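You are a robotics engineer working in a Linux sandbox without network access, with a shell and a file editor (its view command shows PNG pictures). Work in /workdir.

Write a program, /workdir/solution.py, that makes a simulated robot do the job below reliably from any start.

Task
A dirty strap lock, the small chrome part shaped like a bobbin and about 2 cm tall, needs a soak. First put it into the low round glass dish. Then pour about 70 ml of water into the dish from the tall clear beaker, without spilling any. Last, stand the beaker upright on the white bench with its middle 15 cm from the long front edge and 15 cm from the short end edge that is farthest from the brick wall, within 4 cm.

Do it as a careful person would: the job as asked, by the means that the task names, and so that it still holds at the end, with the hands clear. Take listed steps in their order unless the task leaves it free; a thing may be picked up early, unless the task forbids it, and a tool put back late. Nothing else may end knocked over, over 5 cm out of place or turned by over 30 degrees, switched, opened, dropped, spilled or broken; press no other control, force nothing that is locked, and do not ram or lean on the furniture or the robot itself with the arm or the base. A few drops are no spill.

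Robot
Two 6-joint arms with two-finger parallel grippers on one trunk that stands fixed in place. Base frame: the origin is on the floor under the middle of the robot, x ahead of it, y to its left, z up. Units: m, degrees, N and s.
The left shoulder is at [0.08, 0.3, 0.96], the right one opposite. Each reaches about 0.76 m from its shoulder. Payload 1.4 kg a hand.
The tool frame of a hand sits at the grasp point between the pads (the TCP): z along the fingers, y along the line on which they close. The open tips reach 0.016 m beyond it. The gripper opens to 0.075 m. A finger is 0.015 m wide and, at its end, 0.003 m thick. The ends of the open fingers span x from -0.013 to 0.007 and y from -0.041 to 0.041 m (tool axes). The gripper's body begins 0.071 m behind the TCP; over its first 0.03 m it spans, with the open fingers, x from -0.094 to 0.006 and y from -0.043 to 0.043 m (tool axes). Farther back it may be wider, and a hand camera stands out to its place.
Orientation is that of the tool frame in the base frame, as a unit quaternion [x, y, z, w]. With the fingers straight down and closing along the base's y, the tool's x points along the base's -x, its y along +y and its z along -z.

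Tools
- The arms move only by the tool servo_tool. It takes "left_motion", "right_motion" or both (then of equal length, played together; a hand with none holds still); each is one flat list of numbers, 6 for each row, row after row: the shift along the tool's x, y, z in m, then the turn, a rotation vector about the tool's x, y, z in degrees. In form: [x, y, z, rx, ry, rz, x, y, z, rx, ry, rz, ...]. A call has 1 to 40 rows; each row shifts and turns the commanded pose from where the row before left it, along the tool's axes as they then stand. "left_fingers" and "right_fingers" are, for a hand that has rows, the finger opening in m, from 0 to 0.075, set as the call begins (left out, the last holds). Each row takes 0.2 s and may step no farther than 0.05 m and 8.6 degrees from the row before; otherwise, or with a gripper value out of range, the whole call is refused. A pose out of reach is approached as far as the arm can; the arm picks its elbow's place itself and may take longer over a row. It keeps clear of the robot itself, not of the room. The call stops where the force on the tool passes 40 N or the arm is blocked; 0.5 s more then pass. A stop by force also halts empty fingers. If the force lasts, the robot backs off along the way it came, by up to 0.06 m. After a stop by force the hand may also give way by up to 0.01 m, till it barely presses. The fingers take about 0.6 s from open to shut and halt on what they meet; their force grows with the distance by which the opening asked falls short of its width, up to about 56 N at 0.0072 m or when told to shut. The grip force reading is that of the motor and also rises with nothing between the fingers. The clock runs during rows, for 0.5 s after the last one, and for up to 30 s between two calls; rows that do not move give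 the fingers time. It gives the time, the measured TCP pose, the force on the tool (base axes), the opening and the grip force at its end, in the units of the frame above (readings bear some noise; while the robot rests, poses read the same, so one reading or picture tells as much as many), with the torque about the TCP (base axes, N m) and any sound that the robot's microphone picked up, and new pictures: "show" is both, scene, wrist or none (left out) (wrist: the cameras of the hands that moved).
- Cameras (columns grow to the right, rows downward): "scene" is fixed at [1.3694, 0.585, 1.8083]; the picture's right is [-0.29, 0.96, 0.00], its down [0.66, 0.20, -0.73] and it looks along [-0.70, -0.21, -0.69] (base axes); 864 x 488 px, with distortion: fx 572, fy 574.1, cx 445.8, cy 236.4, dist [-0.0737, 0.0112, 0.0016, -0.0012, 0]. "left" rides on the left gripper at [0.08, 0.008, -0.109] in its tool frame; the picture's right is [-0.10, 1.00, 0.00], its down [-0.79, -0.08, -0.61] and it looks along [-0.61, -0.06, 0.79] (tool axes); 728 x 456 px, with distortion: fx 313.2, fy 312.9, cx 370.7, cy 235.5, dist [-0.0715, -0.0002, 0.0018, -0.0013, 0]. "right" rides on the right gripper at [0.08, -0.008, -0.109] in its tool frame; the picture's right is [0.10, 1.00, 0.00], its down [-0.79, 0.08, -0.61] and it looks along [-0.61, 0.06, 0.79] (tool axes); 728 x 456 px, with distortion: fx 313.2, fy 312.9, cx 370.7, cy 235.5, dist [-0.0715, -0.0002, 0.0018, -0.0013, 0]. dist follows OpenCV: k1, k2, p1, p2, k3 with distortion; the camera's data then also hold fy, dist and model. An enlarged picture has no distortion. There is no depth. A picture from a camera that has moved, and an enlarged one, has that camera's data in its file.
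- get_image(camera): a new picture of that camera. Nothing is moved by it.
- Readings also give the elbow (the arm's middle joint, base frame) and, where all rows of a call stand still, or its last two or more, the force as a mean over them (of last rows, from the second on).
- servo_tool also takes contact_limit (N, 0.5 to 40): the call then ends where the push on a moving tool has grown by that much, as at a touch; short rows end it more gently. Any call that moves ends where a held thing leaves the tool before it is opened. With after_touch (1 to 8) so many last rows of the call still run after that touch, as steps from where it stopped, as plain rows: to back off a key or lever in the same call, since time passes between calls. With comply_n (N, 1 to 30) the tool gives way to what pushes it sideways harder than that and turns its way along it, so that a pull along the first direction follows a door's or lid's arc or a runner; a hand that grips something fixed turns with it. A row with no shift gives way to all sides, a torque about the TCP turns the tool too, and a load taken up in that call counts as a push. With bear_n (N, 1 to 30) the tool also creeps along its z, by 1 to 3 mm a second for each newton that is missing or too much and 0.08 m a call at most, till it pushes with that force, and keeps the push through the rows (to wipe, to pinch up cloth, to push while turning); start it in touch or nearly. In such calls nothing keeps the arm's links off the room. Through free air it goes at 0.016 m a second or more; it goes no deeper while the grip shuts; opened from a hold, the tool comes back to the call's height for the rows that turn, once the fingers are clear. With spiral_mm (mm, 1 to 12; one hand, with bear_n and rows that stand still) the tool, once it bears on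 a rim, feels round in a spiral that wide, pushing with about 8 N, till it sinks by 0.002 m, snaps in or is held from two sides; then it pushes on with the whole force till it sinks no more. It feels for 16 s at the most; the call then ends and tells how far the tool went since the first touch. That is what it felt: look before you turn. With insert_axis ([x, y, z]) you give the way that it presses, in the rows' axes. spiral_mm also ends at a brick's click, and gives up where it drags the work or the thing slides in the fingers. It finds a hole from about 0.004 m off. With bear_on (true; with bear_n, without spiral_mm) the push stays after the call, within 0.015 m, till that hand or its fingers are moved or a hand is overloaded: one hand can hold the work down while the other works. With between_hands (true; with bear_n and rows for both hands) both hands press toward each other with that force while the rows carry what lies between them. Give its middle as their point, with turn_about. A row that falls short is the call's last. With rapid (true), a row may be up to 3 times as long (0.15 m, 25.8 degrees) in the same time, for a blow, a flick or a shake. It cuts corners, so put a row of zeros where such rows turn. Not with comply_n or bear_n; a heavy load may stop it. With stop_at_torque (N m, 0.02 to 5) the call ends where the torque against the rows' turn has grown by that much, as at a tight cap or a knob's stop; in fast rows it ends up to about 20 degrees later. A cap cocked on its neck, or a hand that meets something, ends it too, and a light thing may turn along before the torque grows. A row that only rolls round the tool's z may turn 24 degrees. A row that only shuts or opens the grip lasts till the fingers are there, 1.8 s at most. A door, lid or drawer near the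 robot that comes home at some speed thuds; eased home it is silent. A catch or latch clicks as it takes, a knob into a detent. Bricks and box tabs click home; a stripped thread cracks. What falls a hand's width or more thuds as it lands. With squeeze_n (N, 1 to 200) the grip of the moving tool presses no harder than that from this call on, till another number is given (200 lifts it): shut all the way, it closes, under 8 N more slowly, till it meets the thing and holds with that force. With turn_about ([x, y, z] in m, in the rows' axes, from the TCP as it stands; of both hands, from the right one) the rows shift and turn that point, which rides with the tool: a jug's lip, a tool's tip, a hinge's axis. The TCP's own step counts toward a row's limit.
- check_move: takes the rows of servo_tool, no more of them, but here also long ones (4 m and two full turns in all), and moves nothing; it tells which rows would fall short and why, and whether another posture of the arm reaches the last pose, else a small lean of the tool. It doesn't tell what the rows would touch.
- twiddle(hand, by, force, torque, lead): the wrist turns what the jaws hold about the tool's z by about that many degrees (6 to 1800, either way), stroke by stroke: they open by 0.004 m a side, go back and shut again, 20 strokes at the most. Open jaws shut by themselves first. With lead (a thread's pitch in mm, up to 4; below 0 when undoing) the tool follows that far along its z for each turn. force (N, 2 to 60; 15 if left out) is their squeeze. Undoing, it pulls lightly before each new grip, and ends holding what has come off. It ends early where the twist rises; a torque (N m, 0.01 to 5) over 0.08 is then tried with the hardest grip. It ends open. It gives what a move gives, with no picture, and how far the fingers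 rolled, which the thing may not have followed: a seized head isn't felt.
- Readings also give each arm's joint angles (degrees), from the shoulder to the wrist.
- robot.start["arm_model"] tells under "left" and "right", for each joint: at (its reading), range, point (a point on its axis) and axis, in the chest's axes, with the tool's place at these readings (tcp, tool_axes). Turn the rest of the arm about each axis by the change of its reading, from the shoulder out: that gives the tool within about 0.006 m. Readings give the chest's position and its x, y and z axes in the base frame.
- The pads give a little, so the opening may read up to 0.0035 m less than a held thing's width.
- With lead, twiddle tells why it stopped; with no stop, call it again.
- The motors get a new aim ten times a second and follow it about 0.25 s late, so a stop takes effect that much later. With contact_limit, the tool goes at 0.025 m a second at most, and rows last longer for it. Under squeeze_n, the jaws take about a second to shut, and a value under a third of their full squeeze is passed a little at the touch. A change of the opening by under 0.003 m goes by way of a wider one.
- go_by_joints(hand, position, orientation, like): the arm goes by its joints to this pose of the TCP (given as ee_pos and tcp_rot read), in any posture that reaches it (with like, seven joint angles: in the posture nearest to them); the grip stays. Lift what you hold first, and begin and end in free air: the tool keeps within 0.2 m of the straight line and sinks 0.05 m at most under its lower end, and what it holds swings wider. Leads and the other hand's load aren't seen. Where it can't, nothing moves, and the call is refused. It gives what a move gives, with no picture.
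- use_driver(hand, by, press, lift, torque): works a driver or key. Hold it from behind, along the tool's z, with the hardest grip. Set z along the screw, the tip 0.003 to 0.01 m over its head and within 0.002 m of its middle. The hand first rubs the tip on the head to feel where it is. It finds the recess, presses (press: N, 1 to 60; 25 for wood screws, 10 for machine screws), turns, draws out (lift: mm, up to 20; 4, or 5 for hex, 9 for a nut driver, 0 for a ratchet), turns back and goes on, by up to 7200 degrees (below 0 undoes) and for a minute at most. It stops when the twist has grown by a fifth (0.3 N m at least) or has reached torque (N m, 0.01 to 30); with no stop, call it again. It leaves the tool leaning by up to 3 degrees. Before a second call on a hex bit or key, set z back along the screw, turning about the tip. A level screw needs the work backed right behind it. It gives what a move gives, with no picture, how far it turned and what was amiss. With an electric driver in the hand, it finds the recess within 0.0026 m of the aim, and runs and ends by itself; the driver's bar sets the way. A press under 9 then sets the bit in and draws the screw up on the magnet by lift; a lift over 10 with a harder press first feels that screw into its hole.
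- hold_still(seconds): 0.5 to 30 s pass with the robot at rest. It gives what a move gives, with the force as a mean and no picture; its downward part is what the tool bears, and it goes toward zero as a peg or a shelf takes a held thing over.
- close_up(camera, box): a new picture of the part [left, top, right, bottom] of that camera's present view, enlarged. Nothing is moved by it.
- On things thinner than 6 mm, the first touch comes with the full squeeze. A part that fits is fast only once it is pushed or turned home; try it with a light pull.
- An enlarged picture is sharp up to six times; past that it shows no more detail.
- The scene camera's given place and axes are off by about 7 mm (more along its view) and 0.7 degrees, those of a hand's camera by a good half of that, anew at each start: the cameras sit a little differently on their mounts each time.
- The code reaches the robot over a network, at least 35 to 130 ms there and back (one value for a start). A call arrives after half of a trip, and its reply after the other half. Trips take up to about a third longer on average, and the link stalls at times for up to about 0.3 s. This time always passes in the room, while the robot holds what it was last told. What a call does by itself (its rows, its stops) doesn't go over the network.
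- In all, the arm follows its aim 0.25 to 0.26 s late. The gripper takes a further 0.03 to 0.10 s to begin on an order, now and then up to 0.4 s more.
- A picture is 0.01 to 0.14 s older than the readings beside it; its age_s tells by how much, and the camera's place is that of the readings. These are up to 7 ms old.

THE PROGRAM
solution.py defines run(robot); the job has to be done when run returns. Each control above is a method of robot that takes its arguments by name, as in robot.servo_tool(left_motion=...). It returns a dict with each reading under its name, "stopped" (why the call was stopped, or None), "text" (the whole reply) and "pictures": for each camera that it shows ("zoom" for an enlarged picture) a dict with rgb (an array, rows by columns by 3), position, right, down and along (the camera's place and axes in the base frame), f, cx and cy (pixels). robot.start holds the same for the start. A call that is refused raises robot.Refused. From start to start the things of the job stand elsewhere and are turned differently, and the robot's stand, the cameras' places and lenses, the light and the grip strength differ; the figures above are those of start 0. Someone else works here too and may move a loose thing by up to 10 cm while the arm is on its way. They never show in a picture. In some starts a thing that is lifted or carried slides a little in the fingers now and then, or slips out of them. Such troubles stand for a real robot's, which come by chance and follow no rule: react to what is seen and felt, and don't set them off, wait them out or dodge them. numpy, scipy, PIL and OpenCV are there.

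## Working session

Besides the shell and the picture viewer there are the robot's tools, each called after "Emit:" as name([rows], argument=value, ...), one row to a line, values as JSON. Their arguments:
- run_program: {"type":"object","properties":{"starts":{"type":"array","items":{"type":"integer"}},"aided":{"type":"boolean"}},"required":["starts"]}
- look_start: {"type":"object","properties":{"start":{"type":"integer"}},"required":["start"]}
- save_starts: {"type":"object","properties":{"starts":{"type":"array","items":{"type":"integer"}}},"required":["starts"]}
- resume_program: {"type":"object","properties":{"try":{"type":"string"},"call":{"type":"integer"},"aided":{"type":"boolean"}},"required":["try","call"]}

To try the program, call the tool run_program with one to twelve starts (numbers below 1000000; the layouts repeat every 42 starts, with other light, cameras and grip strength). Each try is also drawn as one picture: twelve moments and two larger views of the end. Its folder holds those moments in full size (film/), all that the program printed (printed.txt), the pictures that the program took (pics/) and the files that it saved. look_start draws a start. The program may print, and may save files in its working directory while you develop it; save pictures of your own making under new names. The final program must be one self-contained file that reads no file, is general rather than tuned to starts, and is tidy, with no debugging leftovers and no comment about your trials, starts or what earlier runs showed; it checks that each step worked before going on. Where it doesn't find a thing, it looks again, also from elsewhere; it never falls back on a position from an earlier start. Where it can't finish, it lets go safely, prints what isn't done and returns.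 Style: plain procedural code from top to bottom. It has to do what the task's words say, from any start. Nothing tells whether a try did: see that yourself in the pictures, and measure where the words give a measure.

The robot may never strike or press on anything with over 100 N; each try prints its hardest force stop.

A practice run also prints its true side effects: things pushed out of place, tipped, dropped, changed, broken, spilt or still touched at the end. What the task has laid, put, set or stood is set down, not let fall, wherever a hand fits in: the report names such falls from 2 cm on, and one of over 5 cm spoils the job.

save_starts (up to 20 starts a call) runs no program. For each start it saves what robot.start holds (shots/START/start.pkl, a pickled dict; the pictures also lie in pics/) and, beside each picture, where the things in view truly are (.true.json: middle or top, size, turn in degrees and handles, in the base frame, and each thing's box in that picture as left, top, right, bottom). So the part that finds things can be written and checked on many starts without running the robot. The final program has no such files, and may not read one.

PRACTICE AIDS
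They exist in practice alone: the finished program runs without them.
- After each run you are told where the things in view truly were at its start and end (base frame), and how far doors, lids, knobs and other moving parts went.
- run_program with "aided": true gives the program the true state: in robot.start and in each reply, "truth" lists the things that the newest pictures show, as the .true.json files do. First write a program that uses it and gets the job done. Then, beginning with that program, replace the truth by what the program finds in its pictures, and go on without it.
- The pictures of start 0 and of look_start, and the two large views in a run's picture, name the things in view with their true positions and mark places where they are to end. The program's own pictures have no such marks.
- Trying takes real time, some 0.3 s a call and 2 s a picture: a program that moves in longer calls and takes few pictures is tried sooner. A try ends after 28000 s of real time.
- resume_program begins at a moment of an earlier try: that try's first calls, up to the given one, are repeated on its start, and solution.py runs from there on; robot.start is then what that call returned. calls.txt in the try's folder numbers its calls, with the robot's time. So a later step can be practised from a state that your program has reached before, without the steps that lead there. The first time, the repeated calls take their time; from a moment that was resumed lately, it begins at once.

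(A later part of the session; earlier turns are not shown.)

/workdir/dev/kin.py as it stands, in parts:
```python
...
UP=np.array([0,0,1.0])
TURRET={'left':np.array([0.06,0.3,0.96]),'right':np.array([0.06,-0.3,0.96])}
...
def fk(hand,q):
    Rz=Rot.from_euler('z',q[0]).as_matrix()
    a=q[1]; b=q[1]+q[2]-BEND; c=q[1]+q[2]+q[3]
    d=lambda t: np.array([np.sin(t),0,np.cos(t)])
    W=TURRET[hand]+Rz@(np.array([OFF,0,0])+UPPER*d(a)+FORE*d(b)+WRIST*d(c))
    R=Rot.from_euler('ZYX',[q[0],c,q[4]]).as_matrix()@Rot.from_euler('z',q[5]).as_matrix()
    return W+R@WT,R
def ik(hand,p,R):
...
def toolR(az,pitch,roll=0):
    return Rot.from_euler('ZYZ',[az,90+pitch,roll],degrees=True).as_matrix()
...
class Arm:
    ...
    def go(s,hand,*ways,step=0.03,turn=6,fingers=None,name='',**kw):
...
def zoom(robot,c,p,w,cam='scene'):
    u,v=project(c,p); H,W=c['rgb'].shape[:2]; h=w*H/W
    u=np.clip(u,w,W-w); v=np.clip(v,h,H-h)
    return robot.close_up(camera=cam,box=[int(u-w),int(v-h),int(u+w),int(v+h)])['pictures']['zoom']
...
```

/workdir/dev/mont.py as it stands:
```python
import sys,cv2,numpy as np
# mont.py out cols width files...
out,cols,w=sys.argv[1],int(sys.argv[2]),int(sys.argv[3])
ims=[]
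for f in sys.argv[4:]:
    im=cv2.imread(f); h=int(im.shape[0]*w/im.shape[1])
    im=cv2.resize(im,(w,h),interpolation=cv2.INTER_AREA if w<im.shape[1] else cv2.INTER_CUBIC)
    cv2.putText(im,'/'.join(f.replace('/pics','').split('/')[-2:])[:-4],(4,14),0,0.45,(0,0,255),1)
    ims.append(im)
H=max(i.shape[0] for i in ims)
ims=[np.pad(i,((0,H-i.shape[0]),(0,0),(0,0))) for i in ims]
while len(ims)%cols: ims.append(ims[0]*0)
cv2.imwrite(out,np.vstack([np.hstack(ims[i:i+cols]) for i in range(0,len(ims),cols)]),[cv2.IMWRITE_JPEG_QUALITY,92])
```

View /workdir/dev/m.jpg

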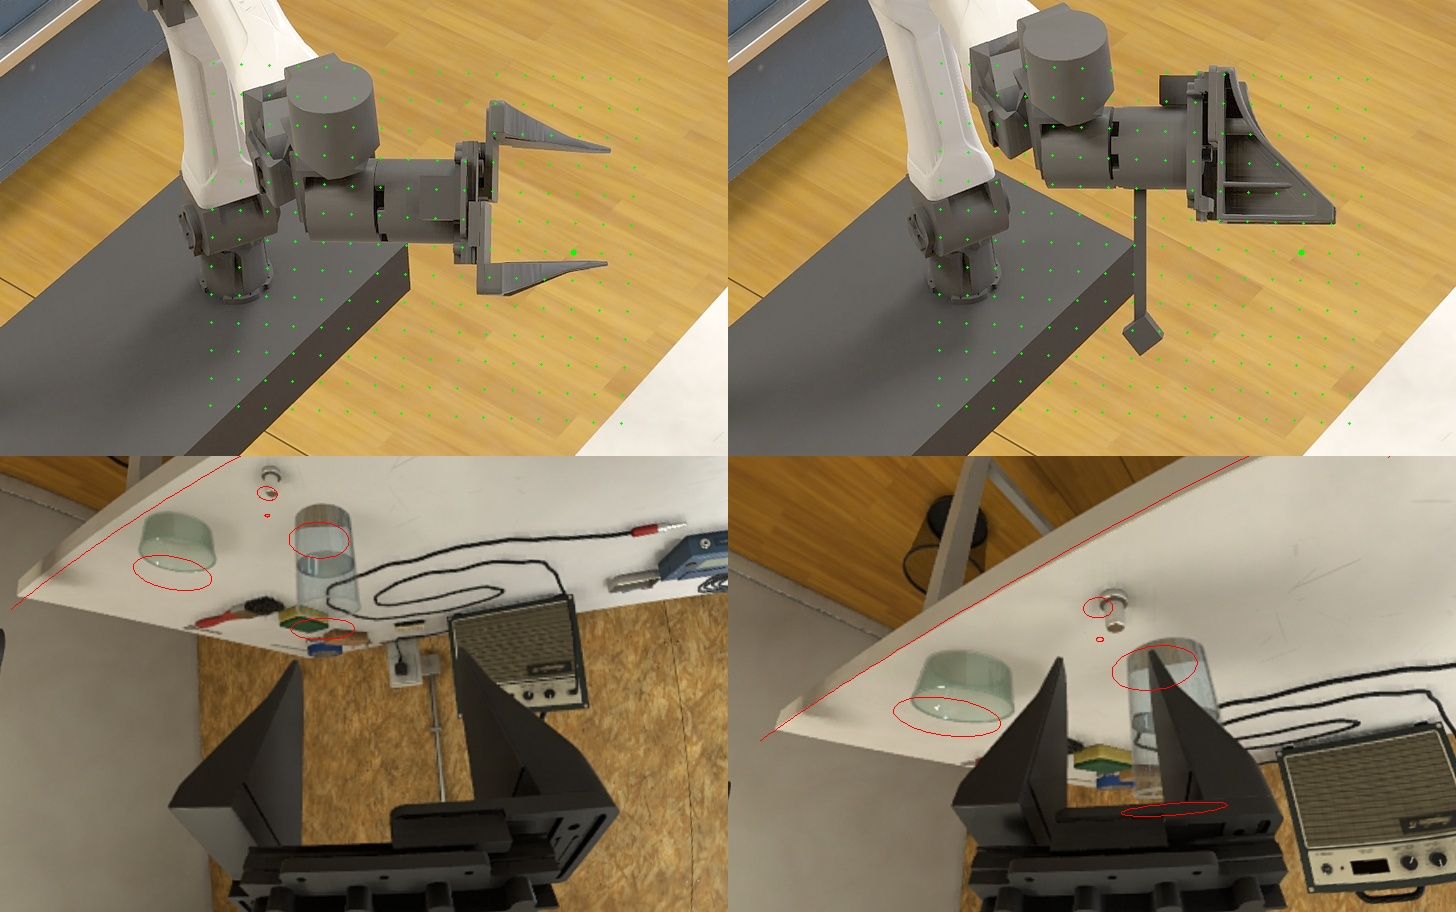

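```bash
cd /workdir && cat > solution.py <<'E'
import sys; sys.path.insert(0,'/workdir/dev')
from kin import *
def run(robot):
    s=robot.start; c=s['pictures']['scene']
    T={t['name'].split()[0]:np.array(t.get('centre',t.get('top'))) for t in s['truth']}
    A=Arm(robot)
    h='left'
    def tr():
        r=robot.get_image(camera=h); print([t for t in r['truth'] if t['name'][:3] in('bea','gla')])
    p,R=A.cmd[h]
    A.go(h,(np.array([p[0],p[1],1.02]),R),(np.array([0.40,0.3,1.1]),toolR(0,45)),name='ready')
    B=T['beaker'].copy(); B[2]=1.005; az=np.degrees(np.arctan2(*(B-TURRET[h])[[1,0]]))
    R=toolR(az,38); d=np.array([np.cos(np.radians(az)),np.sin(np.radians(az)),0])
    A.go(h,(B-0.09*d+0.03*UP,R),name='pre',show='wrist')
    robot.close_up(camera=h,box=[130,70,610,370])
    A.go(h,(B-0.045*d,R),name='pre',show='wrist')
    robot.close_up(camera=h,box=[130,70,610,370])
    A.go(h,(B+0.008*d,R),name='in',step=0.005,show='wrist')
    A.go(h,(B+0.008*d,R),name='shut',fingers=0.0,squeeze_n=30); tr()
    A.go(h,(B+0.008*d+0.05*UP,R),name='lift',step=0.008); tr()
    robot.close_up(camera=h,box=[130,70,610,370])
    zoom(robot,c,B+0.04*UP,72)
    D=T['glass'].copy(); D[2]=0.94
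    az2=np.degrees(np.arctan2(*(D-TURRET[h])[[1,0]]))-10
    Rz=Rot.from_euler('z',az2,degrees=True).as_matrix(); d2=Rz[:,0]; f=-Rz[:,1]
    R0=toolR(az2,38)
    rel=-(0.035*f+0.045*UP)+0.008*d2
    def P(t,hl=None):
        Q=Rot.from_rotvec(d2*np.radians(t)).as_matrix()
        hl=0.02+0.11*np.cos(np.radians(t))
        return D-0.012*f+hl*UP+Q@rel+UP*0.04*max(0,1-t/40),Q@R0
    print([np.degrees(ik(h,*P(t))).round() for t in (0,30,60,70)])
    A.go(h,P(0),step=0.012,turn=3,name='over'); tr()
    A.go(h,*[P(t) for t in range(2,41,2)],name='40'); tr()
    zoom(robot,c,D+0.05*UP-0.02*f,72)
    last=40
    for t in (48,52,55,58,61,64):
        A.go(h,*[P(x) for x in np.arange(last+0.5,t+0.1,0.5)],name=str(t)); last=t
        zoom(robot,c,D+0.05*UP-0.02*f,72); tr()
        r=robot.hold_still(seconds=3); print(r['left_force'],r['left_ft_torque'])
    zoom(robot,c,D+0.05*UP-0.02*f,72)
    A.go(h,*[P(t) for t in range(62,-1,-2)],name='back'); tr()
    robot.close_up(camera=h,box=[130,70,610,370])
    zoom(robot,c,D+0.05*UP-0.02*f,72)
    A.go(h,(B+0.008*d+0.05*UP,R),step=0.012,turn=3,name='over')
    A.go(h,(B+0.008*d-0.01*UP,R),step=0.004,name='down'); tr()
    A.go(h,(B+0.008*d-0.01*UP,R),fingers=0.075,name='open'); tr()
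    A.go(h,(B-0.09*d+0.01*UP,R),step=0.008,name='out'); tr()
    zoom(robot,c,(B+D)/2,72)
E
```

```text
(no output)
```

Emit:
run_program(starts=[1], aided=true)

```text
start 1: the program crashed; ended at 13 s after 12 calls; force stops 0; side effects: water jug is still touched; picture: runs/007_start1/film.png
truly, at the start (base frame, m): chrome strap lock middle [0.524, 0.079, 0.952], turned 35.0 degrees; glass cleaning dish middle [0.534, -0.067, 0.958], turned -114.0 degrees; beaker of water middle [0.613, 0.08, 0.995], turned -156.0 degrees; bench front strip top [0.615, 0.18, 0.94], turned 0.0 degrees
truly, at the end (base frame, m): chrome strap lock middle [0.524, 0.079, 0.952], turned 35.0 degrees; glass cleaning dish middle [0.534, -0.067, 0.958], turned -114.0 degrees; beaker of water middle [0.609, 0.078, 1.024], turned -167.0 degrees; bench front strip top [0.615, 0.18, 0.94], turned 0.0 degrees; guitar lead middle [0.9, 0.182, 0.959]; sponge middle [0.87, -0.13, 0.956]; dusting brush middle [0.77, -0.23, 0.948], turned 90.0 degrees
ready      t=3.2 p=[0.4006 0.3012 1.1003] err=[0.6 1.2 0.3] rot=[-0.1  0.6 -0. ] F=[3.9, 0.7, 4.2] gap=0.0749 g=0.0 q=[-0.3, -11.8, 0.0, 96.1, 51.3, 89.8, -0.1]  []
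pre        t=5.4 p=[0.5264 0.1182 1.0326] err=[-3.   4.9 -2.4] rot=[0.3 0.9 0.7] F=[-6.9, 3.4, -3.9] gap=0.0749 g=0.1 q=[21.3, 15.1, 0.0, 88.0, 25.8, 90.3, 0.3]  []
pre        t=6.6 p=[0.5679 0.0994 1.0019] err=[-3.3  2.8 -3.1] rot=[0.3 0.7 0.6] F=[-7.7, 3.6, -1.8] gap=0.0749 g=0.1 q=[21.6, 25.7, 0.0, 80.6, 22.5, 90.4, 0.4]  []
in         t=9.6 p=[0.6196 0.0788 1.0086] err=[-0.8  1.8  3.6] rot=[-0.2 -0.5  0.6] F=[-12.1, 5.1, -4.7] gap=0.0749 g=0.0 q=[21.6, 39.3, 0.0, 58.7, 29.5, 90.4, 0.3]  []
shut       t=10.8 p=[0.62   0.0778 1.0095] err=[-0.4  0.8  4.5] rot=[-0.1 -0.4  0.5] F=[-3.3, 2.1, 0.3] gap=0.0699 g=30.4 q=[21.7, 39.5, 0.0, 58.1, 29.9, 90.4, 0.3]  []
[{'name': 'glass cleaning dish', 'centre': [0.534, -0.067, 0.958], 'size': [0.08, 0.078, 0.035], 'yaw': -114.0, 'tilt': 0, 'foot_top_z': [0.94, 0.975]}, {'name': 'beaker of water', 'centre': [0.617, 0.075, 0.996], 'size': [0.072, 0.07, 0.11], 'yaw': -167.0, 'tilt': 1, 'foot_top_z': [0.94, 1.051]}]
lift       t=13.0 p=[0.6143 0.0814 1.0403] err=[ -6.1   4.4 -14.7] rot=[1.1 2.7 0.5] F=[3.0, -0.2, 0.6] gap=0.0699 g=30.9 q=[21.6, 44.3, 0.0, 40.4, 46.1, 90.2, 0.2]  []
[{'name': 'glass cleaning dish', 'centre': [0.534, -0.067, 0.958], 'size': [0.08, 0.078, 0.035], 'yaw': -114.0, 'tilt': 0, 'foot_top_z': [0.94, 0.975]}, {'name': 'beaker of water', 'centre': [0.609, 0.078, 1.024], 'size': [0.072, 0.07, 0.11], 'yaw': -167.0, 'tilt': 4, 'foot_top_z': [0.966, 1.082]}]
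AttributeError: 'NoneType' object has no attribute 'degrees'

The above exception was the direct cause of the following exception:

Traceback (most recent call last):
  File "solution.py", line 32, in run
    print([np.degrees(ik(h,*P(t))).round() for t in (0,30,60,70)])
           ~~~~~~~~~~^^^^^^^^^^^^^
TypeError: loop of ufunc does not support argument 0 of type NoneType which has no callable degrees method
```

```bash
cd /workdir && sed -i 's/,38)/,28)/g; s/B\[2\]=1.005/B[2]=1.01/; s/0.045\*UP)+0.008/0.04*UP)+0.008/' solution.py
```

```text
(no output)
```

Emit:
run_program(starts=[1], aided=true)

```text
start 1: the program ran to its end; ended at 77 s after 54 calls; force stops 0; side effects: spilled 45 ml or g; spilled 45 ml, and the words allow no drop; something was spilt; picture: runs/008_start1/film.png
truly, at the start (base frame, m): chrome strap lock middle [0.524, 0.079, 0.952], turned 35.0 degrees; glass cleaning dish middle [0.534, -0.067, 0.958], turned -114.0 degrees; beaker of water middle [0.613, 0.08, 0.995], turned -156.0 degrees; bench front strip top [0.615, 0.18, 0.94], turned 0.0 degrees
truly, at the end (base frame, m): chrome strap lock middle [0.524, 0.079, 0.952], turned 35.0 degrees; glass cleaning dish middle [0.508, -0.072, 0.958], turned -105.0 degrees; beaker of water middle [0.623, 0.066, 0.995], turned -169.0 degrees; bench front strip top [0.615, 0.18, 0.94], turned 0.0 degrees; guitar lead middle [0.9, 0.182, 0.959]; dusting brush middle [0.77, -0.23, 0.948], turned 90.0 degrees; sponge middle [0.87, -0.13, 0.956]
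1.8] rot=[-2.7 -1.5 -0.9] F=[0.6, 0.8, 3.8] gap=0.0705 g=29.3 q=[40.1, 32.8, 0.0, 89.3, -22.3, 106.5, -61.9]  []
[{'name': 'glass cleaning dish', 'centre': [0.563, -0.049, 0.978], 'size': [0.08, 0.078, 0.035], 'yaw': -58.0, 'tilt': 83, 'foot_top_z': [0.924, 1.032]}, {'name': 'beaker of water', 'centre': [0.599, -0.023, 1.044], 'size': [0.072, 0.07, 0.11], 'yaw': 151.0, 'tilt': 65, 'foot_top_z': [0.975, 1.112]}]
[0.2, 0.2, 3.9] [-0.02, 0.2, -0.07]
back       t=65.2 p=[ 0.5692 -0.0393  1.0567] err=[ -5.    2.  -13.3] rot=[ 1.6  2.4 -0.1] F=[-7.5, 3.5, -5.2] gap=0.0705 g=28.9 q=[30.1, 39.5, 0.0, 51.6, 31.0, 74.4, -8.8]  []
[{'name': 'glass cleaning dish', 'centre': [0.505, -0.074, 0.958], 'size': [0.08, 0.078, 0.035], 'yaw': -106.0, 'tilt': 0, 'foot_top_z': [0.94, 0.975]}, {'name': 'beaker of water', 'centre': [0.563, -0.047, 1.034], 'size': [0.072, 0.07, 0.11], 'yaw': 166.0, 'tilt': 4, 'foot_top_z': [0.975, 1.092]}]
over       t=68.4 p=[0.6171 0.0754 1.0329] err=[ -3.3  -1.6 -27.1] rot=[ 1.4  4.3 -0.8] F=[0.7, -0.9, -1.9] gap=0.0705 g=28.8 q=[21.8, 34.7, 0.0, 63.9, 23.9, 89.3, -0.2]  []
down       t=72.2 p=[0.6261 0.0717 1.0135] err=[ 5.7 -5.3 13.5] rot=[-1.2 -1.9 -0.6] F=[4.8, -1.4, 4.1] gap=0.0705 g=29.2 q=[21.8, 32.6, 0.0, 76.7, 6.5, 89.3, 0.1]  []
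[{'name': 'glass cleaning dish', 'centre': [0.508, -0.072, 0.958], 'size': [0.08, 0.078, 0.035], 'yaw': -105.0, 'tilt': 0, 'foot_top_z': [0.94, 0.975]}, {'name': 'beaker of water', 'centre': [0.623, 0.066, 0.995], 'size': [0.072, 0.07, 0.11], 'yaw': -169.0, 'tilt': 1, 'foot_top_z': [0.94, 1.051]}]
open       t=73.2 p=[0.6234 0.0733 1.0058] err=[ 3.  -3.7  5.8] rot=[-0.9 -1.  -0.5] F=[1.5, -1.1, 0.8] gap=0.0747 g=0.1 q=[21.8, 32.5, 0.0, 77.9, 6.3, 89.5, 0.2]  []
[{'name': 'glass cleaning dish', 'centre': [0.508, -0.072, 0.958], 'size': [0.08, 0.078, 0.035], 'yaw': -105.0, 'tilt': 0, 'foot_top_z': [0.94, 0.975]}, {'name': 'beaker of water', 'centre': [0.623, 0.066, 0.995], 'size': [0.072, 0.07, 0.11], 'yaw': -169.0, 'tilt': 0, 'foot_top_z': [0.94, 1.05]}]
out        t=76.6 p=[0.5322 0.1119 1.0147] err=[ 2.8 -1.4 -5.3] rot=[-0.1  0.6 -0.4] F=[6.7, -3.3, 1.8] gap=0.0747 g=0.1 q=[21.5, 11.2, 0.0, 104.2, 3.2, 89.4, 0.0]  []
[{'name': 'glass cleaning dish', 'centre': [0.508, -0.072, 0.958], 'size': [0.08, 0.078, 0.035], 'yaw': -105.0, 'tilt': 0, 'foot_top_z': [0.94, 0.975]}, {'name': 'beaker of water', 'centre': [0.623, 0.066, 0.995], 'size': [0.072, 0.07, 0.11], 'yaw': -169.0, 'tilt': 0, 'foot_top_z': [0.94, 1.05]}]
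```

```bash
cd /workdir && sed "s/'size': [^]]*], //g; s/'name': //g; s/'foot_top_z.[^]]*]//g; s/glass cleaning //; s/ of water//; s/'//g; s/ q=.*//" runs/008_start1/printed.txt | sed -n 5,28p | cut -c1-170; cd runs/008_start1/pics; ls | grep png | tr '\n' ' '; cd /workdir; python3 dev/mont.py dev/m.jpg 3 600 $(ls runs/008_start1/pics/*.png | grep -v 000_ | sed -n '2p;4p;8p;11p;12p;19p;20p;21p;27p')
```

```text
shut       t=10.8 p=[0.6196 0.0786 1.0144] err=[-0.8  1.6  4.4] rot=[-0.3 -0.5  0.6] F=[-5.5, 1.4, -0.2] gap=0.0705 g=29.5
[{dish, centre: [0.534, -0.067, 0.958], yaw: -114.0, tilt: 0, }, {beaker, centre: [0.618, 0.075, 0.995], yaw: -168.0, tilt: 1, }]
lift       t=13.0 p=[0.6143 0.0812 1.0406] err=[ -6.1   4.2 -19.4] rot=[1.1 3.2 0.3] F=[-6.9, 3.3, -5.7] gap=0.0705 g=29.5
[{dish, centre: [0.534, -0.067, 0.958], yaw: -114.0, tilt: 0, }, {beaker, centre: [0.61, 0.078, 1.02], yaw: -168.0, tilt: 4, }]
[array([-30.,  39.,  52.,  29.,  16.,   9.]), array([-35.,  33.,  71.,  10.,  -2.,  32.]), array([-40.,  34.,  88., -18., -16.,  59.]), array([-41.,  36.,  93., -29., -20
over       t=16.2 p=[ 0.5697 -0.0363  1.0549] err=[ -4.5   5.  -15.1] rot=[1.5 2.5 0.9] F=[-2.3, 2.1, -2.6] gap=0.0705 g=29.3
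[{dish, centre: [0.525, -0.081, 0.958], yaw: -119.0, tilt: 0, }, {beaker, centre: [0.565, -0.042, 1.032], yaw: 167.0, tilt: 4, }]
40         t=21.0 p=[ 0.592  -0.0276  1.0387] err=[4.9 1.9 2.6] rot=[-1.2 -0.2  0.5] F=[3.8, -0.8, -0.1] gap=0.0705 g=29.1
[{dish, centre: [0.559, -0.051, 0.978], yaw: -61.0, tilt: 83, }, {beaker, centre: [0.602, -0.021, 1.027], yaw: 162.0, tilt: 41, }]
48         t=25.1 p=[ 0.5901 -0.0311  1.0403] err=[ 2.5 -2.   7.5] rot=[-2.  -0.7 -0. ] F=[3.0, -1.5, 2.2] gap=0.0705 g=29.3
[{dish, centre: [0.56, -0.052, 0.978], yaw: -59.0, tilt: 83, }, {beaker, centre: [0.601, -0.023, 1.032], yaw: 159.0, tilt: 49, }]
[2.3, -0.5, 2.2] [-0.12, 0.18, -0.07]
52         t=31.2 p=[ 0.5889 -0.033   1.0411] err=[ 1.4 -3.8 10.4] rot=[-2.1 -0.9 -0.5] F=[2.2, 0.1, 0.0] gap=0.0705 g=29.3
[{dish, centre: [0.56, -0.052, 0.978], yaw: -58.0, tilt: 83, }, {beaker, centre: [0.601, -0.024, 1.034], yaw: 157.0, tilt: 53, }]
[2.2, -1.2, 3.3] [-0.07, 0.25, -0.05]
55         t=36.9 p=[ 0.5876 -0.0333  1.0417] err=[ 0.2 -4.  12.9] rot=[-2.3 -0.5 -0.6] F=[1.7, -1.4, 2.5] gap=0.0705 g=29.0
[{dish, centre: [0.56, -0.052, 0.978], yaw: -58.0, tilt: 83, }, {beaker, centre: [0.6, -0.024, 1.036], yaw: 156.0, tilt: 55, }]
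[1.8, -1.9, 1.3] [-0.04, 0.24, -0.05]
58         t=42.7 p=[ 0.5874 -0.0334  1.0428] err=[ 0.3 -3.8 16. ] rot=[-2.  -1.  -0.8] F=[2.2, -2.6, 3.1] gap=0.0705 g=29.6
[{dish, centre: [0.56, -0.051, 0.978], yaw: -58.0, tilt: 83, }, {beaker, centre: [0.599, -0.025, 1.039], yaw: 154.0, tilt: 59, }]
[0.8, -0.1, 2.4] [-0.07, 0.28, 0.02]
61         t=48.4 p=[ 0.5859 -0.0353  1.043 ] err=[-0.8 -5.4 18.5] rot=[-2.6 -1.3 -0.8] F=[-1.1, 1.8, 3.9] gap=0.0705 g=29.0
[{dish, centre: [0.561, -0.051, 0.978], yaw: -58.0, tilt: 83, }, {beaker, centre: [0.599, -0.024, 1.041], yaw: 153.0, tilt: 62, }]
[-0.8, -0.5, 2.7] [-0.09, 0.26, -0.06]
000_left.png 000_right.png 000_scene.png 002_left.png 004_zoom.png 005_left.png 006_zoom.png 007_left.png 010_left.png 012_left.png 013_zoom.png 014_zoom.png 017_left.png 019_left.png 020_zoom.png 023_zoom.png 024_left.png 028_zoom.png 029_left.png 033_zoom.png 034_left.png 038_zoom.png 039_left.png 043_zoom.png 044_left.png 048_zoom.png 049_left.png 052_zoom.png 055_left.png 056_zoom.png 057_zoom.png 061_left.png 063_left.png 065_left.png 066_zoom.png 
```

View /workdir/dev/m.jpg

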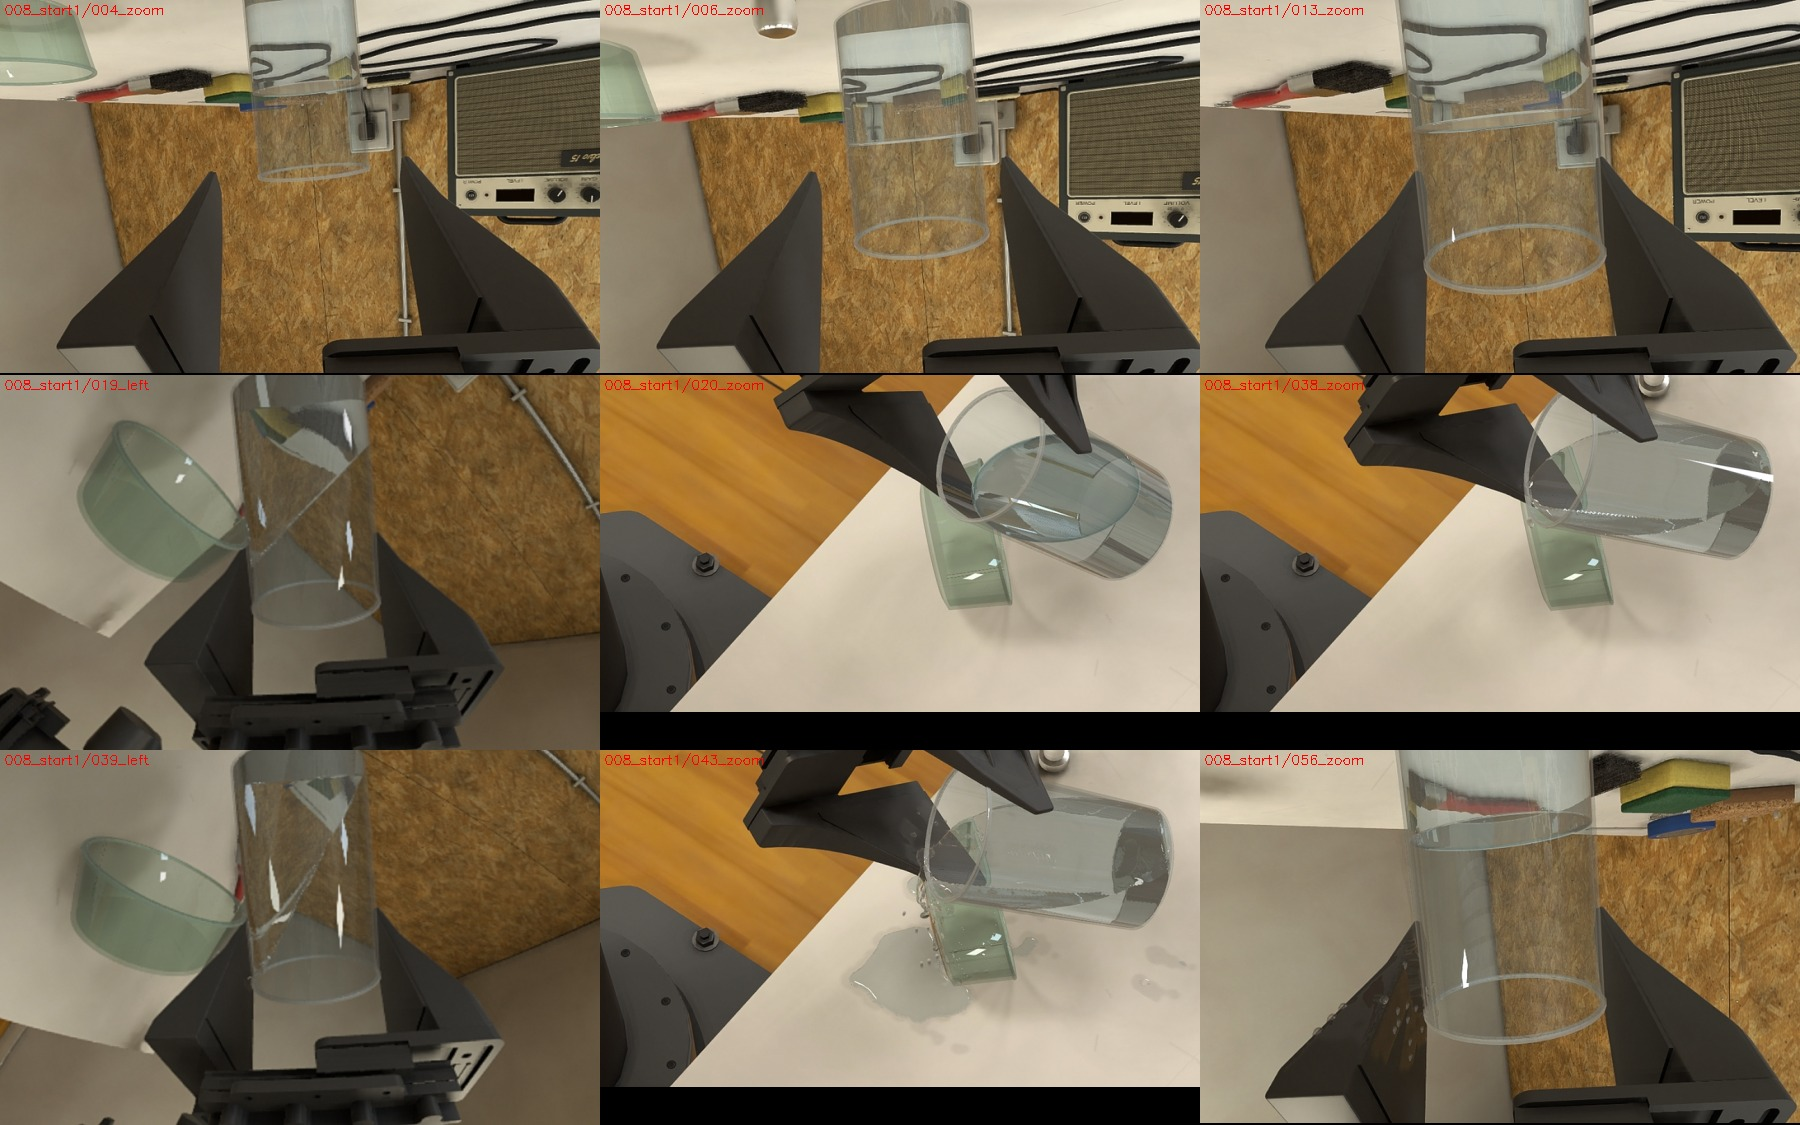

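```bash
cd /workdir && cat > solution.py <<'E'
import sys; sys.path.insert(0,'/workdir/dev')
from kin import *
import pickle,io,contextlib
def run(robot):
    s=robot.start; c=s['pictures']['scene']
    T={t['name'].split()[0]:np.array(t.get('centre',t.get('top'))) for t in s['truth']}
    A=Arm(robot); h='left'; log=[]
    def go(tag,*w,**k):
        with contextlib.redirect_stdout(io.StringIO()): r=A.go(h,*w,**k)
        a=r['left_joint angles']; log.append((tag,np.degrees(ik(h,*A.cmd[h])),np.array([-a[0],a[1],a[3],a[4],90-a[5],-a[6]]),A.cmd[h][0],np.array(r['left_ee_pos']),'reach' in r['text']))
    p,R=A.cmd[h]
    go('x',(np.array([p[0],p[1],1.02]),R),(np.array([0.38,0.3,1.1]),toolR(0,45)))
    B=T['beaker'].copy(); B[2]=1.015; az=np.degrees(np.arctan2(*(B-TURRET[h])[[1,0]]))
    R=toolR(az,28); d=np.array([np.cos(np.radians(az)),np.sin(np.radians(az)),0])
    def wiggle(tag,q):
        for sg in (1,-1):
            for i in range(8):
                q=q+sg*np.radians([.4,.4,-.6,.6,.6,.6]); go(tag,fk(h,q))
        for sg in (1,-1):
            q=q+sg*8*np.radians([.4,.4,-.6,.6,.6,.6]); go(tag+'big',fk(h,q),step=0.01,turn=2)
            go(tag+'wait',fk(h,q))
    go('x',(B-0.12*d+0.08*UP,R))
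    wiggle('free',ik(h,*A.cmd[h]))
    go('x',(B-0.09*d+0.01*UP,R)); go('x',(B+0.005*d,R),step=0.005); go('x',(B+0.005*d,R),fingers=0.0,squeeze_n=40)
    go('x',(B+0.07*UP,R),step=0.008)
    wiggle('load',ik(h,*A.cmd[h]))
    go('x',(B-0.01*UP,R),step=0.004); go('x',(B-0.01*UP,R),fingers=0.075); go('x',(B-0.1*d+0.02*UP,R),step=0.008)
    go('x',(B-0.1*d+0.12*UP,R))
    q=np.radians([20,50,50,15,0,0]); go('x',fk(h,q))
    for j3 in (40,32,26,22,18,15):
        q=np.radians([20,50+(50-j3)*0.55,j3,15+(50-j3)*0.45,0,0]); A.go(h,fk(h,q),step=0.005,name=str(j3))
    pickle.dump(log,open('log.pkl','wb'))
E
```

```text
(no output)
```

Emit:
run_program(starts=[16,21], aided=true)

```text
start 16: the program ran to its end; ended at 67 s after 57 calls; force stops 0; side effects: none; picture: runs/009_start16/film.png
truly, at the start (base frame, m): chrome strap lock middle [0.552, 0.116, 0.952], turned -22.0 degrees; glass cleaning dish middle [0.581, 0.024, 0.958], turned -35.0 degrees; beaker of water middle [0.622, 0.34, 0.995], turned 71.0 degrees; bench front strip top [0.565, 0.33, 0.94], turned 0.0 degrees
truly, at the end (base frame, m): chrome strap lock middle [0.552, 0.116, 0.952], turned -22.0 degrees; glass cleaning dish middle [0.581, 0.024, 0.958], turned -35.0 degrees; beaker of water middle [0.626, 0.34, 0.995], turned 78.0 degrees; bench front strip top [0.565, 0.33, 0.94], turned 0.0 degrees; red lead plug middle [0.78, 0.642, 0.947], turned 0.0 degrees; tuner input socket middle [0.838, 0.73, 0.958], turned to 0.0 degrees (shut 0.0, open 360.0); tuner power key middle [0.877, 0.721, 0.977], slid to -0.0 (shut 0.0, open 0.002); guitar lead middle [0.85, 0.332, 0.959]; blue bench tuner middle [0.898, 0.765, 0.958], turned -90.0 degrees; purple block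 battery middle [0.78, 0.83, 0.948], turned 20.0 degrees; tuner battery lid middle [0.935, 0.765, 0.978], turned to -0.0 degrees (shut 0.0, open 110.0); pick tin middle [1.01, 0.68, 0.95], turned 90.0 degrees; black lead plug middle [1.021, 0.536, 1.162], turned -90.0 degrees; amplifier gain knob middle [1.023, 0.493, 1.161], turned to 150.0 degrees (shut 0.0, open 300.0); amplifier volume knob middle [1.023, 0.45, 1.161], turned to 0.0 degrees (shut 0.0, open 300.0); red pick middle [1.069, 0.698, 0.941], turned 0.0 degrees
truly, parts that move: amplifier power key slides from 0 (shut) to 2 (open) mm: -0 at the start, -0 to -0 on the way, -0 at the end; amplifier volume knob turns from 0 (shut) to 300 (open) degrees: 0 at the start, 0 to 0 on the way, 0 at the end; amplifier gain knob turns from 0 (shut) to 300 (open) degrees: 150 at the start, 150 to 150 on the way, 150 at the end; tuner input socket turns from 0 (shut) to 360 (open) degrees: 0 at the start, 0 to 0 on the way, 0 at the end; tuner power key slides from 0 (shut) to 2 (open) mm: -0 at the start, -0 to -0 on the way, -0 at the end; tuner battery lid turns from 0 (shut) to 110 (open) degrees: -0 at the start, -0 to -0 on the way, -0 at the end
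40         t=63.1 p=[0.7052 0.5315 1.0096] err=[ 0.5 -3.1  5.1] rot=[ 0.2 -0.7 -0.7] F=[-8.8, -3.0, -2.1] gap=0.075 g=0.0 q=[-19.8, 54.4, 0.0, 41.3, 18.6, 89.5, -0.3]  []
32         t=64.1 p=[0.7119 0.5342 1.0085] err=[-0.4 -3.2  5.5] rot=[ 0.2 -0.7 -0.7] F=[-3.2, -1.7, -0.1] gap=0.075 g=0.0 q=[-19.9, 58.2, 0.0, 34.5, 21.7, 89.5, -0.3]  []
26         t=64.9 p=[0.7169 0.536  1.0065] err=[ 0.4 -3.   5.3] rot=[ 0.2 -0.5 -0.7] F=[-12.3, -4.6, -2.2] gap=0.075 g=0.1 q=[-19.8, 61.8, 0.0, 28.0, 24.7, 89.6, -0.3]  []
22         t=65.7 p=[0.7197 0.537  1.0058] err=[ 1.  -2.7  6.1] rot=[ 0.3 -0.7 -0.8] F=[-2.7, -1.4, 0.0] gap=0.075 g=0.1 q=[-19.9, 64.1, 0.0, 23.7, 26.5, 89.5, -0.3]  []
18         t=66.5 p=[0.721  0.537  1.0033] err=[ 0.8 -3.3  5.4] rot=[ 0.2 -0.5 -0.7] F=[-9.1, -2.8, -0.7] gap=0.075 g=0.1 q=[-19.8, 65.5, 0.0, 21.3, 27.5, 89.6, -0.3]  []
15         t=67.2 p=[0.7218 0.5377 1.0025] err=[ 0.7 -2.9  6. ] rot=[ 0.2 -0.7 -0.7] F=[-4.7, -1.5, 0.3] gap=0.075 g=0.1 q=[-19.9, 65.9, 0.0, 20.9, 27.6, 89.5, -0.3]  []

start 21: the program ran to its end; ended at 72 s after 57 calls; force stops 0; side effects: water jug is still touched; picture: runs/009_start21/film.png
truly, at the start (base frame, m): chrome strap lock middle [0.467, 0.131, 0.952], turned 62.0 degrees; glass cleaning dish middle [0.578, 0.143, 0.958], turned -51.0 degrees; beaker of water middle [0.592, 0.293, 0.995], turned 64.0 degrees; bench front strip top [0.565, 0.33, 0.94], turned 0.0 degrees
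truly, at the end (base frame, m): chrome strap lock middle [0.467, 0.131, 0.952], turned 62.0 degrees; glass cleaning dish middle [0.578, 0.143, 0.958], turned -51.0 degrees; beaker of water middle [0.727, 0.534, 0.995], turned 69.0 degrees; bench front strip top [0.565, 0.33, 0.94], turned 0.0 degrees; red lead plug middle [0.78, 0.642, 0.947], turned 0.0 degrees; tuner input socket middle [0.838, 0.73, 0.958], turned to 0.0 degrees (shut 0.0, open 360.0); tuner power key middle [0.877, 0.721, 0.977], slid to -0.0 (shut 0.0, open 0.002); guitar lead middle [0.85, 0.332, 0.959]; blue bench tuner middle [0.898, 0.765, 0.958], turned -90.0 degrees; black lead plug middle [1.021, 0.536, 1.162], turned -90.0 degrees; amplifier gain knob middle [1.023, 0.493, 1.161], turned to 150.0 degrees (shut 0.0, open 300.0); purple block battery middle [0.78, 0.83, 0.948], turned 20.0 degrees; tuner battery lid middle [0.935, 0.765, 0.978], turned to -0.0 degrees (shut 0.0, open 110.0); amplifier volume knob middle [1.023, 0.45, 1.161], turned to 0.0 degrees (shut 0.0, open 300.0); pick tin middle [1.01, 0.68, 0.95], turned 90.0 degrees; amplifier power key middle [1.033, 0.328, 1.162], slid to -0.0 (shut 0.0, open 0.002)
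truly, parts that move: amplifier power key slides from 0 (shut) to 2 (open) mm: -0 at the start, -0 to -0 on the way, -0 at the end; tuner input socket turns from 0 (shut) to 360 (open) degrees: 0 at the start, 0 to 0 on the way, 0 at the end; tuner power key slides from 0 (shut) to 2 (open) mm: -0 at the start, -0 to -0 on the way, -0 at the end; amplifier gain knob turns from 0 (shut) to 300 (open) degrees: 150 at the start, 150 to 150 on the way, 150 at the end; amplifier volume knob turns from 0 (shut) to 300 (open) degrees: 0 at the start, 0 to 0 on the way, 0 at the end; tuner battery lid turns from 0 (shut) to 110 (open) degrees: -0 at the start, -0 to -0 on the way, -0 at the end
40         t=67.5 p=[0.7115 0.5304 1.0509] err=[ 6.8 -4.2 46.4] rot=[ 2.  -6.5 -0.9] F=[-7.1, -3.1, 1.7] gap=0.054 g=0.1 q=[-19.6, 52.1, 0.0, 41.1, 14.9, 89.4, 0.1]  []
32         t=68.5 p=[0.7183 0.5332 1.0511] err=[ 6.  -4.2 48.1] rot=[ 2.1 -6.6 -0.8] F=[-8.0, -2.8, 2.9] gap=0.054 g=0.1 q=[-19.6, 55.8, 0.0, 34.4, 17.8, 89.4, 0.1]  []
26         t=69.2 p=[0.7224 0.5347 1.0512] err=[ 5.9 -4.3 50. ] rot=[ 2.1 -6.8 -0.8] F=[-1.0, -0.7, 5.5] gap=0.054 g=0.2 q=[-19.7, 58.6, 0.0, 29.2, 20.1, 89.4, 0.1]  []
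22         t=70.2 p=[0.7258 0.536  1.0514] err=[ 7.1 -3.7 51.7] rot=[ 2.2 -7.1 -0.8] F=[4.9, 1.2, 7.5] gap=0.054 g=0.0 q=[-19.7, 60.7, 0.0, 25.3, 21.6, 89.4, 0.1]  []
18         t=71.0 p=[0.7267 0.5364 1.051 ] err=[ 6.5 -3.9 53.1] rot=[ 2.2 -7.1 -0.8] F=[-1.0, -1.2, 4.9] gap=0.0541 g=0.0 q=[-19.7, 61.6, 0.0, 23.6, 22.3, 89.4, 0.1]  []
15         t=71.8 p=[0.7275 0.5368 1.051 ] err=[ 6.4 -3.8 54.5] rot=[ 2.2 -7.1 -0.8] F=[-4.9, -2.2, 3.7] gap=0.0541 g=0.1 q=[-19.7, 62.5, 0.0, 21.9, 23.0, 89.4, 0.1]  []
```

```bash
cd /workdir && python3 -c "
import pickle,numpy as np,glob
np.set_printoptions(precision=1,suppress=True,linewidth=200,sign=' ',floatmode='fixed')
L=[pickle.load(open(f,'rb')) for f in sorted(glob.glob('runs/*/log.pkl'))]
for a,b in zip(*L):
    print(a[0].ljust(9),a[1]-a[2],((a[4]-a[3])*1000).round().astype(int),'|',b[1]-b[2])
"
```

```text
x         [ 0.0 -0.4  0.6 -0.7 -0.1 -0.4] [ 0  0  0] | [-0.1 -0.1  0.4 -0.7 -0.3 -0.1]
x         [ 0.2  0.8  0.0 -0.3 -0.1 -0.3] [-2 -2  5] | [-0.3  0.1  1.0 -1.1 -0.1  0.2]
free      [ 0.2  0.8 -0.6  0.2  0.2  0.3] [-2 -1  2] | [ 0.1  0.5  0.3 -0.4  0.4  0.3]
free      [ 0.3  1.0 -1.2  0.8  0.3  0.5] [-2 -2  1] | [ 0.3  0.7 -0.2 -0.2  0.7  0.6]
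free      [ 0.4  0.9 -1.1  0.6  0.6  0.4] [-2 -2  0] | [ 0.2  0.6 -0.5  0.0  0.3  0.4]
free      [ 0.2  0.8 -0.8  0.5  0.2  0.4] [-2 -1  1] | [ 0.3  0.6 -0.7  0.2  0.4  0.5]
free      [ 0.3  0.9 -1.3  1.0  0.4  0.3] [-2 -2  0] | [ 0.3  0.3 -0.4  0.2  0.5  0.4]
free      [ 0.1  0.5 -0.6  0.4  0.1  0.2] [-1 -1  0] | [ 0.1  0.3 -0.2  0.1  0.3  0.3]
free      [ 0.3  0.6 -0.8  0.7  0.4  0.4] [-1 -1  1] | [ 0.3  0.2 -0.2  0.0  0.6  0.4]
free      [ 0.4  0.6 -0.7  0.5  0.5  0.1] [-1 -1  0] | [ 0.3  0.5 -0.7  0.6  0.4  0.1]
free      [ 0.2  0.2 -0.1 -0.1  0.0 -0.3] [ 0 -1  0] | [ 0.1  0.1 -0.2  0.0 -0.0 -0.0]
free      [-0.1 -0.2  0.2 -0.3 -0.4 -0.5] [ 0  0 -1] | [-0.1 -0.3  0.4 -0.5 -0.1 -0.3]
free      [-0.3 -0.6  0.7 -0.8 -0.5 -0.3] [ 1  1 -1] | [-0.1 -0.5  0.6 -0.5 -0.3 -0.4]
free      [-0.3 -0.4  0.2 -0.4 -0.5 -0.6] [ 1  2 -3] | [ 0.0 -0.8  0.8 -0.6 -0.1 -0.3]
free      [-0.3 -0.5  0.4 -0.6 -0.4 -0.4] [ 0  2 -3] | [-0.1 -0.9  1.2 -1.1 -0.3 -0.4]
free      [-0.1 -0.4  0.3 -0.6 -0.2 -0.6] [ 1  1 -3] | [ 0.0 -0.8  0.8 -0.8 -0.2 -0.3]
free      [-0.3 -0.3  0.0 -0.1 -0.3 -0.4] [ 1  2 -2] | [-0.1 -0.8  0.9 -1.0 -0.3 -0.4]
free      [-0.4 -0.4  0.3 -0.5 -0.7 -0.4] [ 1  2 -2] | [ 0.0 -0.5  0.7 -0.9 -0.0 -0.3]
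freebig   [ 0.2  0.8 -1.1  0.8  0.3  0.3] [-1 -1  0] | [ 0.3  0.3 -0.3  0.0  0.2  0.1]
freewait  [ 0.2  0.8 -1.1  0.8  0.4  0.3] [-1 -1  0] | [ 0.2  0.3 -0.3  0.0  0.2  0.1]
freebig   [-0.4 -0.4  0.2 -0.3 -0.7 -0.5] [ 1  1 -2] | [ 0.2 -0.4  0.5 -0.7  0.1 -0.3]
freewait  [-0.4 -0.4  0.2 -0.3 -0.7 -0.5] [ 1  1 -2] | [ 0.2 -0.4  0.5 -0.7  0.1 -0.3]
x         [-0.3  0.5  0.4 -0.5 -0.7 -0.5] [ 0  1  6] | [ 0.1  0.3  0.7 -0.7 -0.0 -0.3]
x         [-0.2  1.0 -1.0  0.6 -0.6 -0.4] [-2  1  4] | [ 0.1  0.4 -0.3  0.1  0.2 -0.2]
x         [-0.1  0.8 -0.5  0.3 -0.3 -0.3] [-1  1  5] | [ 0.0  0.5 -0.3  0.1  0.2  0.1]
x         [-0.2 -0.3 -1.3 -1.8 -0.2 -0.2] [ -7   1 -20] | [-0.1 -0.8 -0.4 -0.6  0.2 -0.1]
load      [ 0.1 -0.0 -1.7 -1.6  0.1 -0.0] [ -8  -1 -19] | [ 0.0  0.1 -0.1 -0.0  0.1 -0.0]
load      [ 0.3  0.1 -1.5 -1.5  0.3  0.2] [ -8  -3 -16] | [ 0.3  0.1 -0.7  0.1  0.4  0.4]
load      [ 0.2 -0.0 -1.3 -2.0  0.3  0.4] [ -8  -2 -17] | [ 0.3  0.4 -0.9  0.1  0.5  0.4]
load      [ 0.2  0.3 -1.8 -1.4  0.1  0.4] [ -8  -2 -16] | [ 0.4  0.7 -1.1  0.4  0.8  0.4]
load      [ 0.4  0.2 -1.6 -1.5  0.5  0.4] [ -7  -3 -16] | [ 0.2  0.6 -0.9  0.3  0.6  0.4]
load      [ 0.3 -0.0 -1.3 -1.7  0.3  0.3] [ -7  -3 -16] | [ 0.1  0.6 -0.9  0.5  0.2  0.2]
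load      [ 0.3 -0.1 -1.1 -1.9  0.5  0.3] [ -7  -3 -16] | [ 0.2  0.6 -1.1  0.6  0.4  0.4]
load      [ 0.2  0.3 -1.8 -1.2  0.3  0.3] [ -8  -2 -14] | [ 0.3  0.6 -0.9  0.5  0.6  0.3]
load      [-0.0 -0.1 -1.1 -1.9 -0.2 -0.3] [ -8  -1 -16] | [ 0.0  0.2 -0.3 -0.0 -0.0 -0.3]
load      [-0.2 -0.4 -0.7 -2.1 -0.4 -0.5] [ -7   1 -17] | [-0.3 -0.2  0.3 -0.5 -0.4 -0.3]
load      [-0.2 -0.8 -0.1 -2.7 -0.3 -0.6] [ -6   1 -18] | [-0.4 -0.5 -0.1 -0.1 -0.7 -0.4]
load      [-0.2 -1.2 -0.2 -2.5 -0.4 -0.4] [ -5   1 -22] | [-0.2 -0.7  0.1 -0.5 -0.2 -0.2]
load      [-0.2 -1.4 -0.8 -2.1 -0.4 -0.6] [ -5   1 -27] | [-0.2 -0.9  0.4 -0.7 -0.2 -0.5]
load      [-0.1 -1.7 -0.2 -2.6 -0.1 -0.4] [ -5   1 -26] | [-0.5 -0.6  0.1 -0.5 -0.8 -0.5]
load      [-0.2 -1.3 -0.9 -2.1 -0.3 -0.4] [ -5   1 -27] | [-0.3 -0.8  0.1 -0.3 -0.3 -0.4]
load      [-0.2 -1.6 -0.3 -2.7 -0.3 -0.7] [ -5   2 -27] | [-0.3 -0.9  0.4 -0.5 -0.2 -0.5]
loadbig   [ 0.1  0.2 -1.6 -1.2  0.0  0.3] [ -7  -2 -15] | [ 0.2  0.6 -0.9  0.4  0.4  0.4]
loadwait  [ 0.1  0.2 -1.6 -1.2  0.0  0.3] [ -7  -2 -14] | [ 0.2  0.6 -0.8  0.4  0.4  0.4]
loadbig   [-0.1 -1.7 -0.0 -3.0 -0.2 -0.3] [ -5   0 -27] | [-0.2 -0.5  0.2 -0.8 -0.2 -0.2]
loadwait  [-0.1 -1.8 -0.0 -3.0 -0.3 -0.3] [ -5   0 -27] | [-0.2 -0.5  0.2 -0.8 -0.3 -0.2]
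x         [-0.1  0.4  0.7  1.9  0.1 -0.4] [  7   3  16] | [-0.1  1.0  1.3  3.5 -0.0 -0.0]
x         [-0.0  0.3  0.7  0.7  0.2 -0.4] [  4   1  11] | [-0.1  1.7  1.2  5.5 -0.0  0.3]
x         [-0.0 -0.6  0.4  0.5  0.2 -0.3] [ 4  1  0] | [-0.1 -0.3  0.7  3.5 -0.0  0.3]
x         [-0.0  0.8 -1.1  0.7  0.2 -0.2] [-2  1  0] | [-0.2 -0.1 -1.2 -1.9 -0.1  0.2]
x         [ 0.3  1.0 -1.3  0.8 -0.5 -0.3] [ 0 -4  4] | [ 0.6  3.8 -1.6  4.4 -0.7 -0.0]
```

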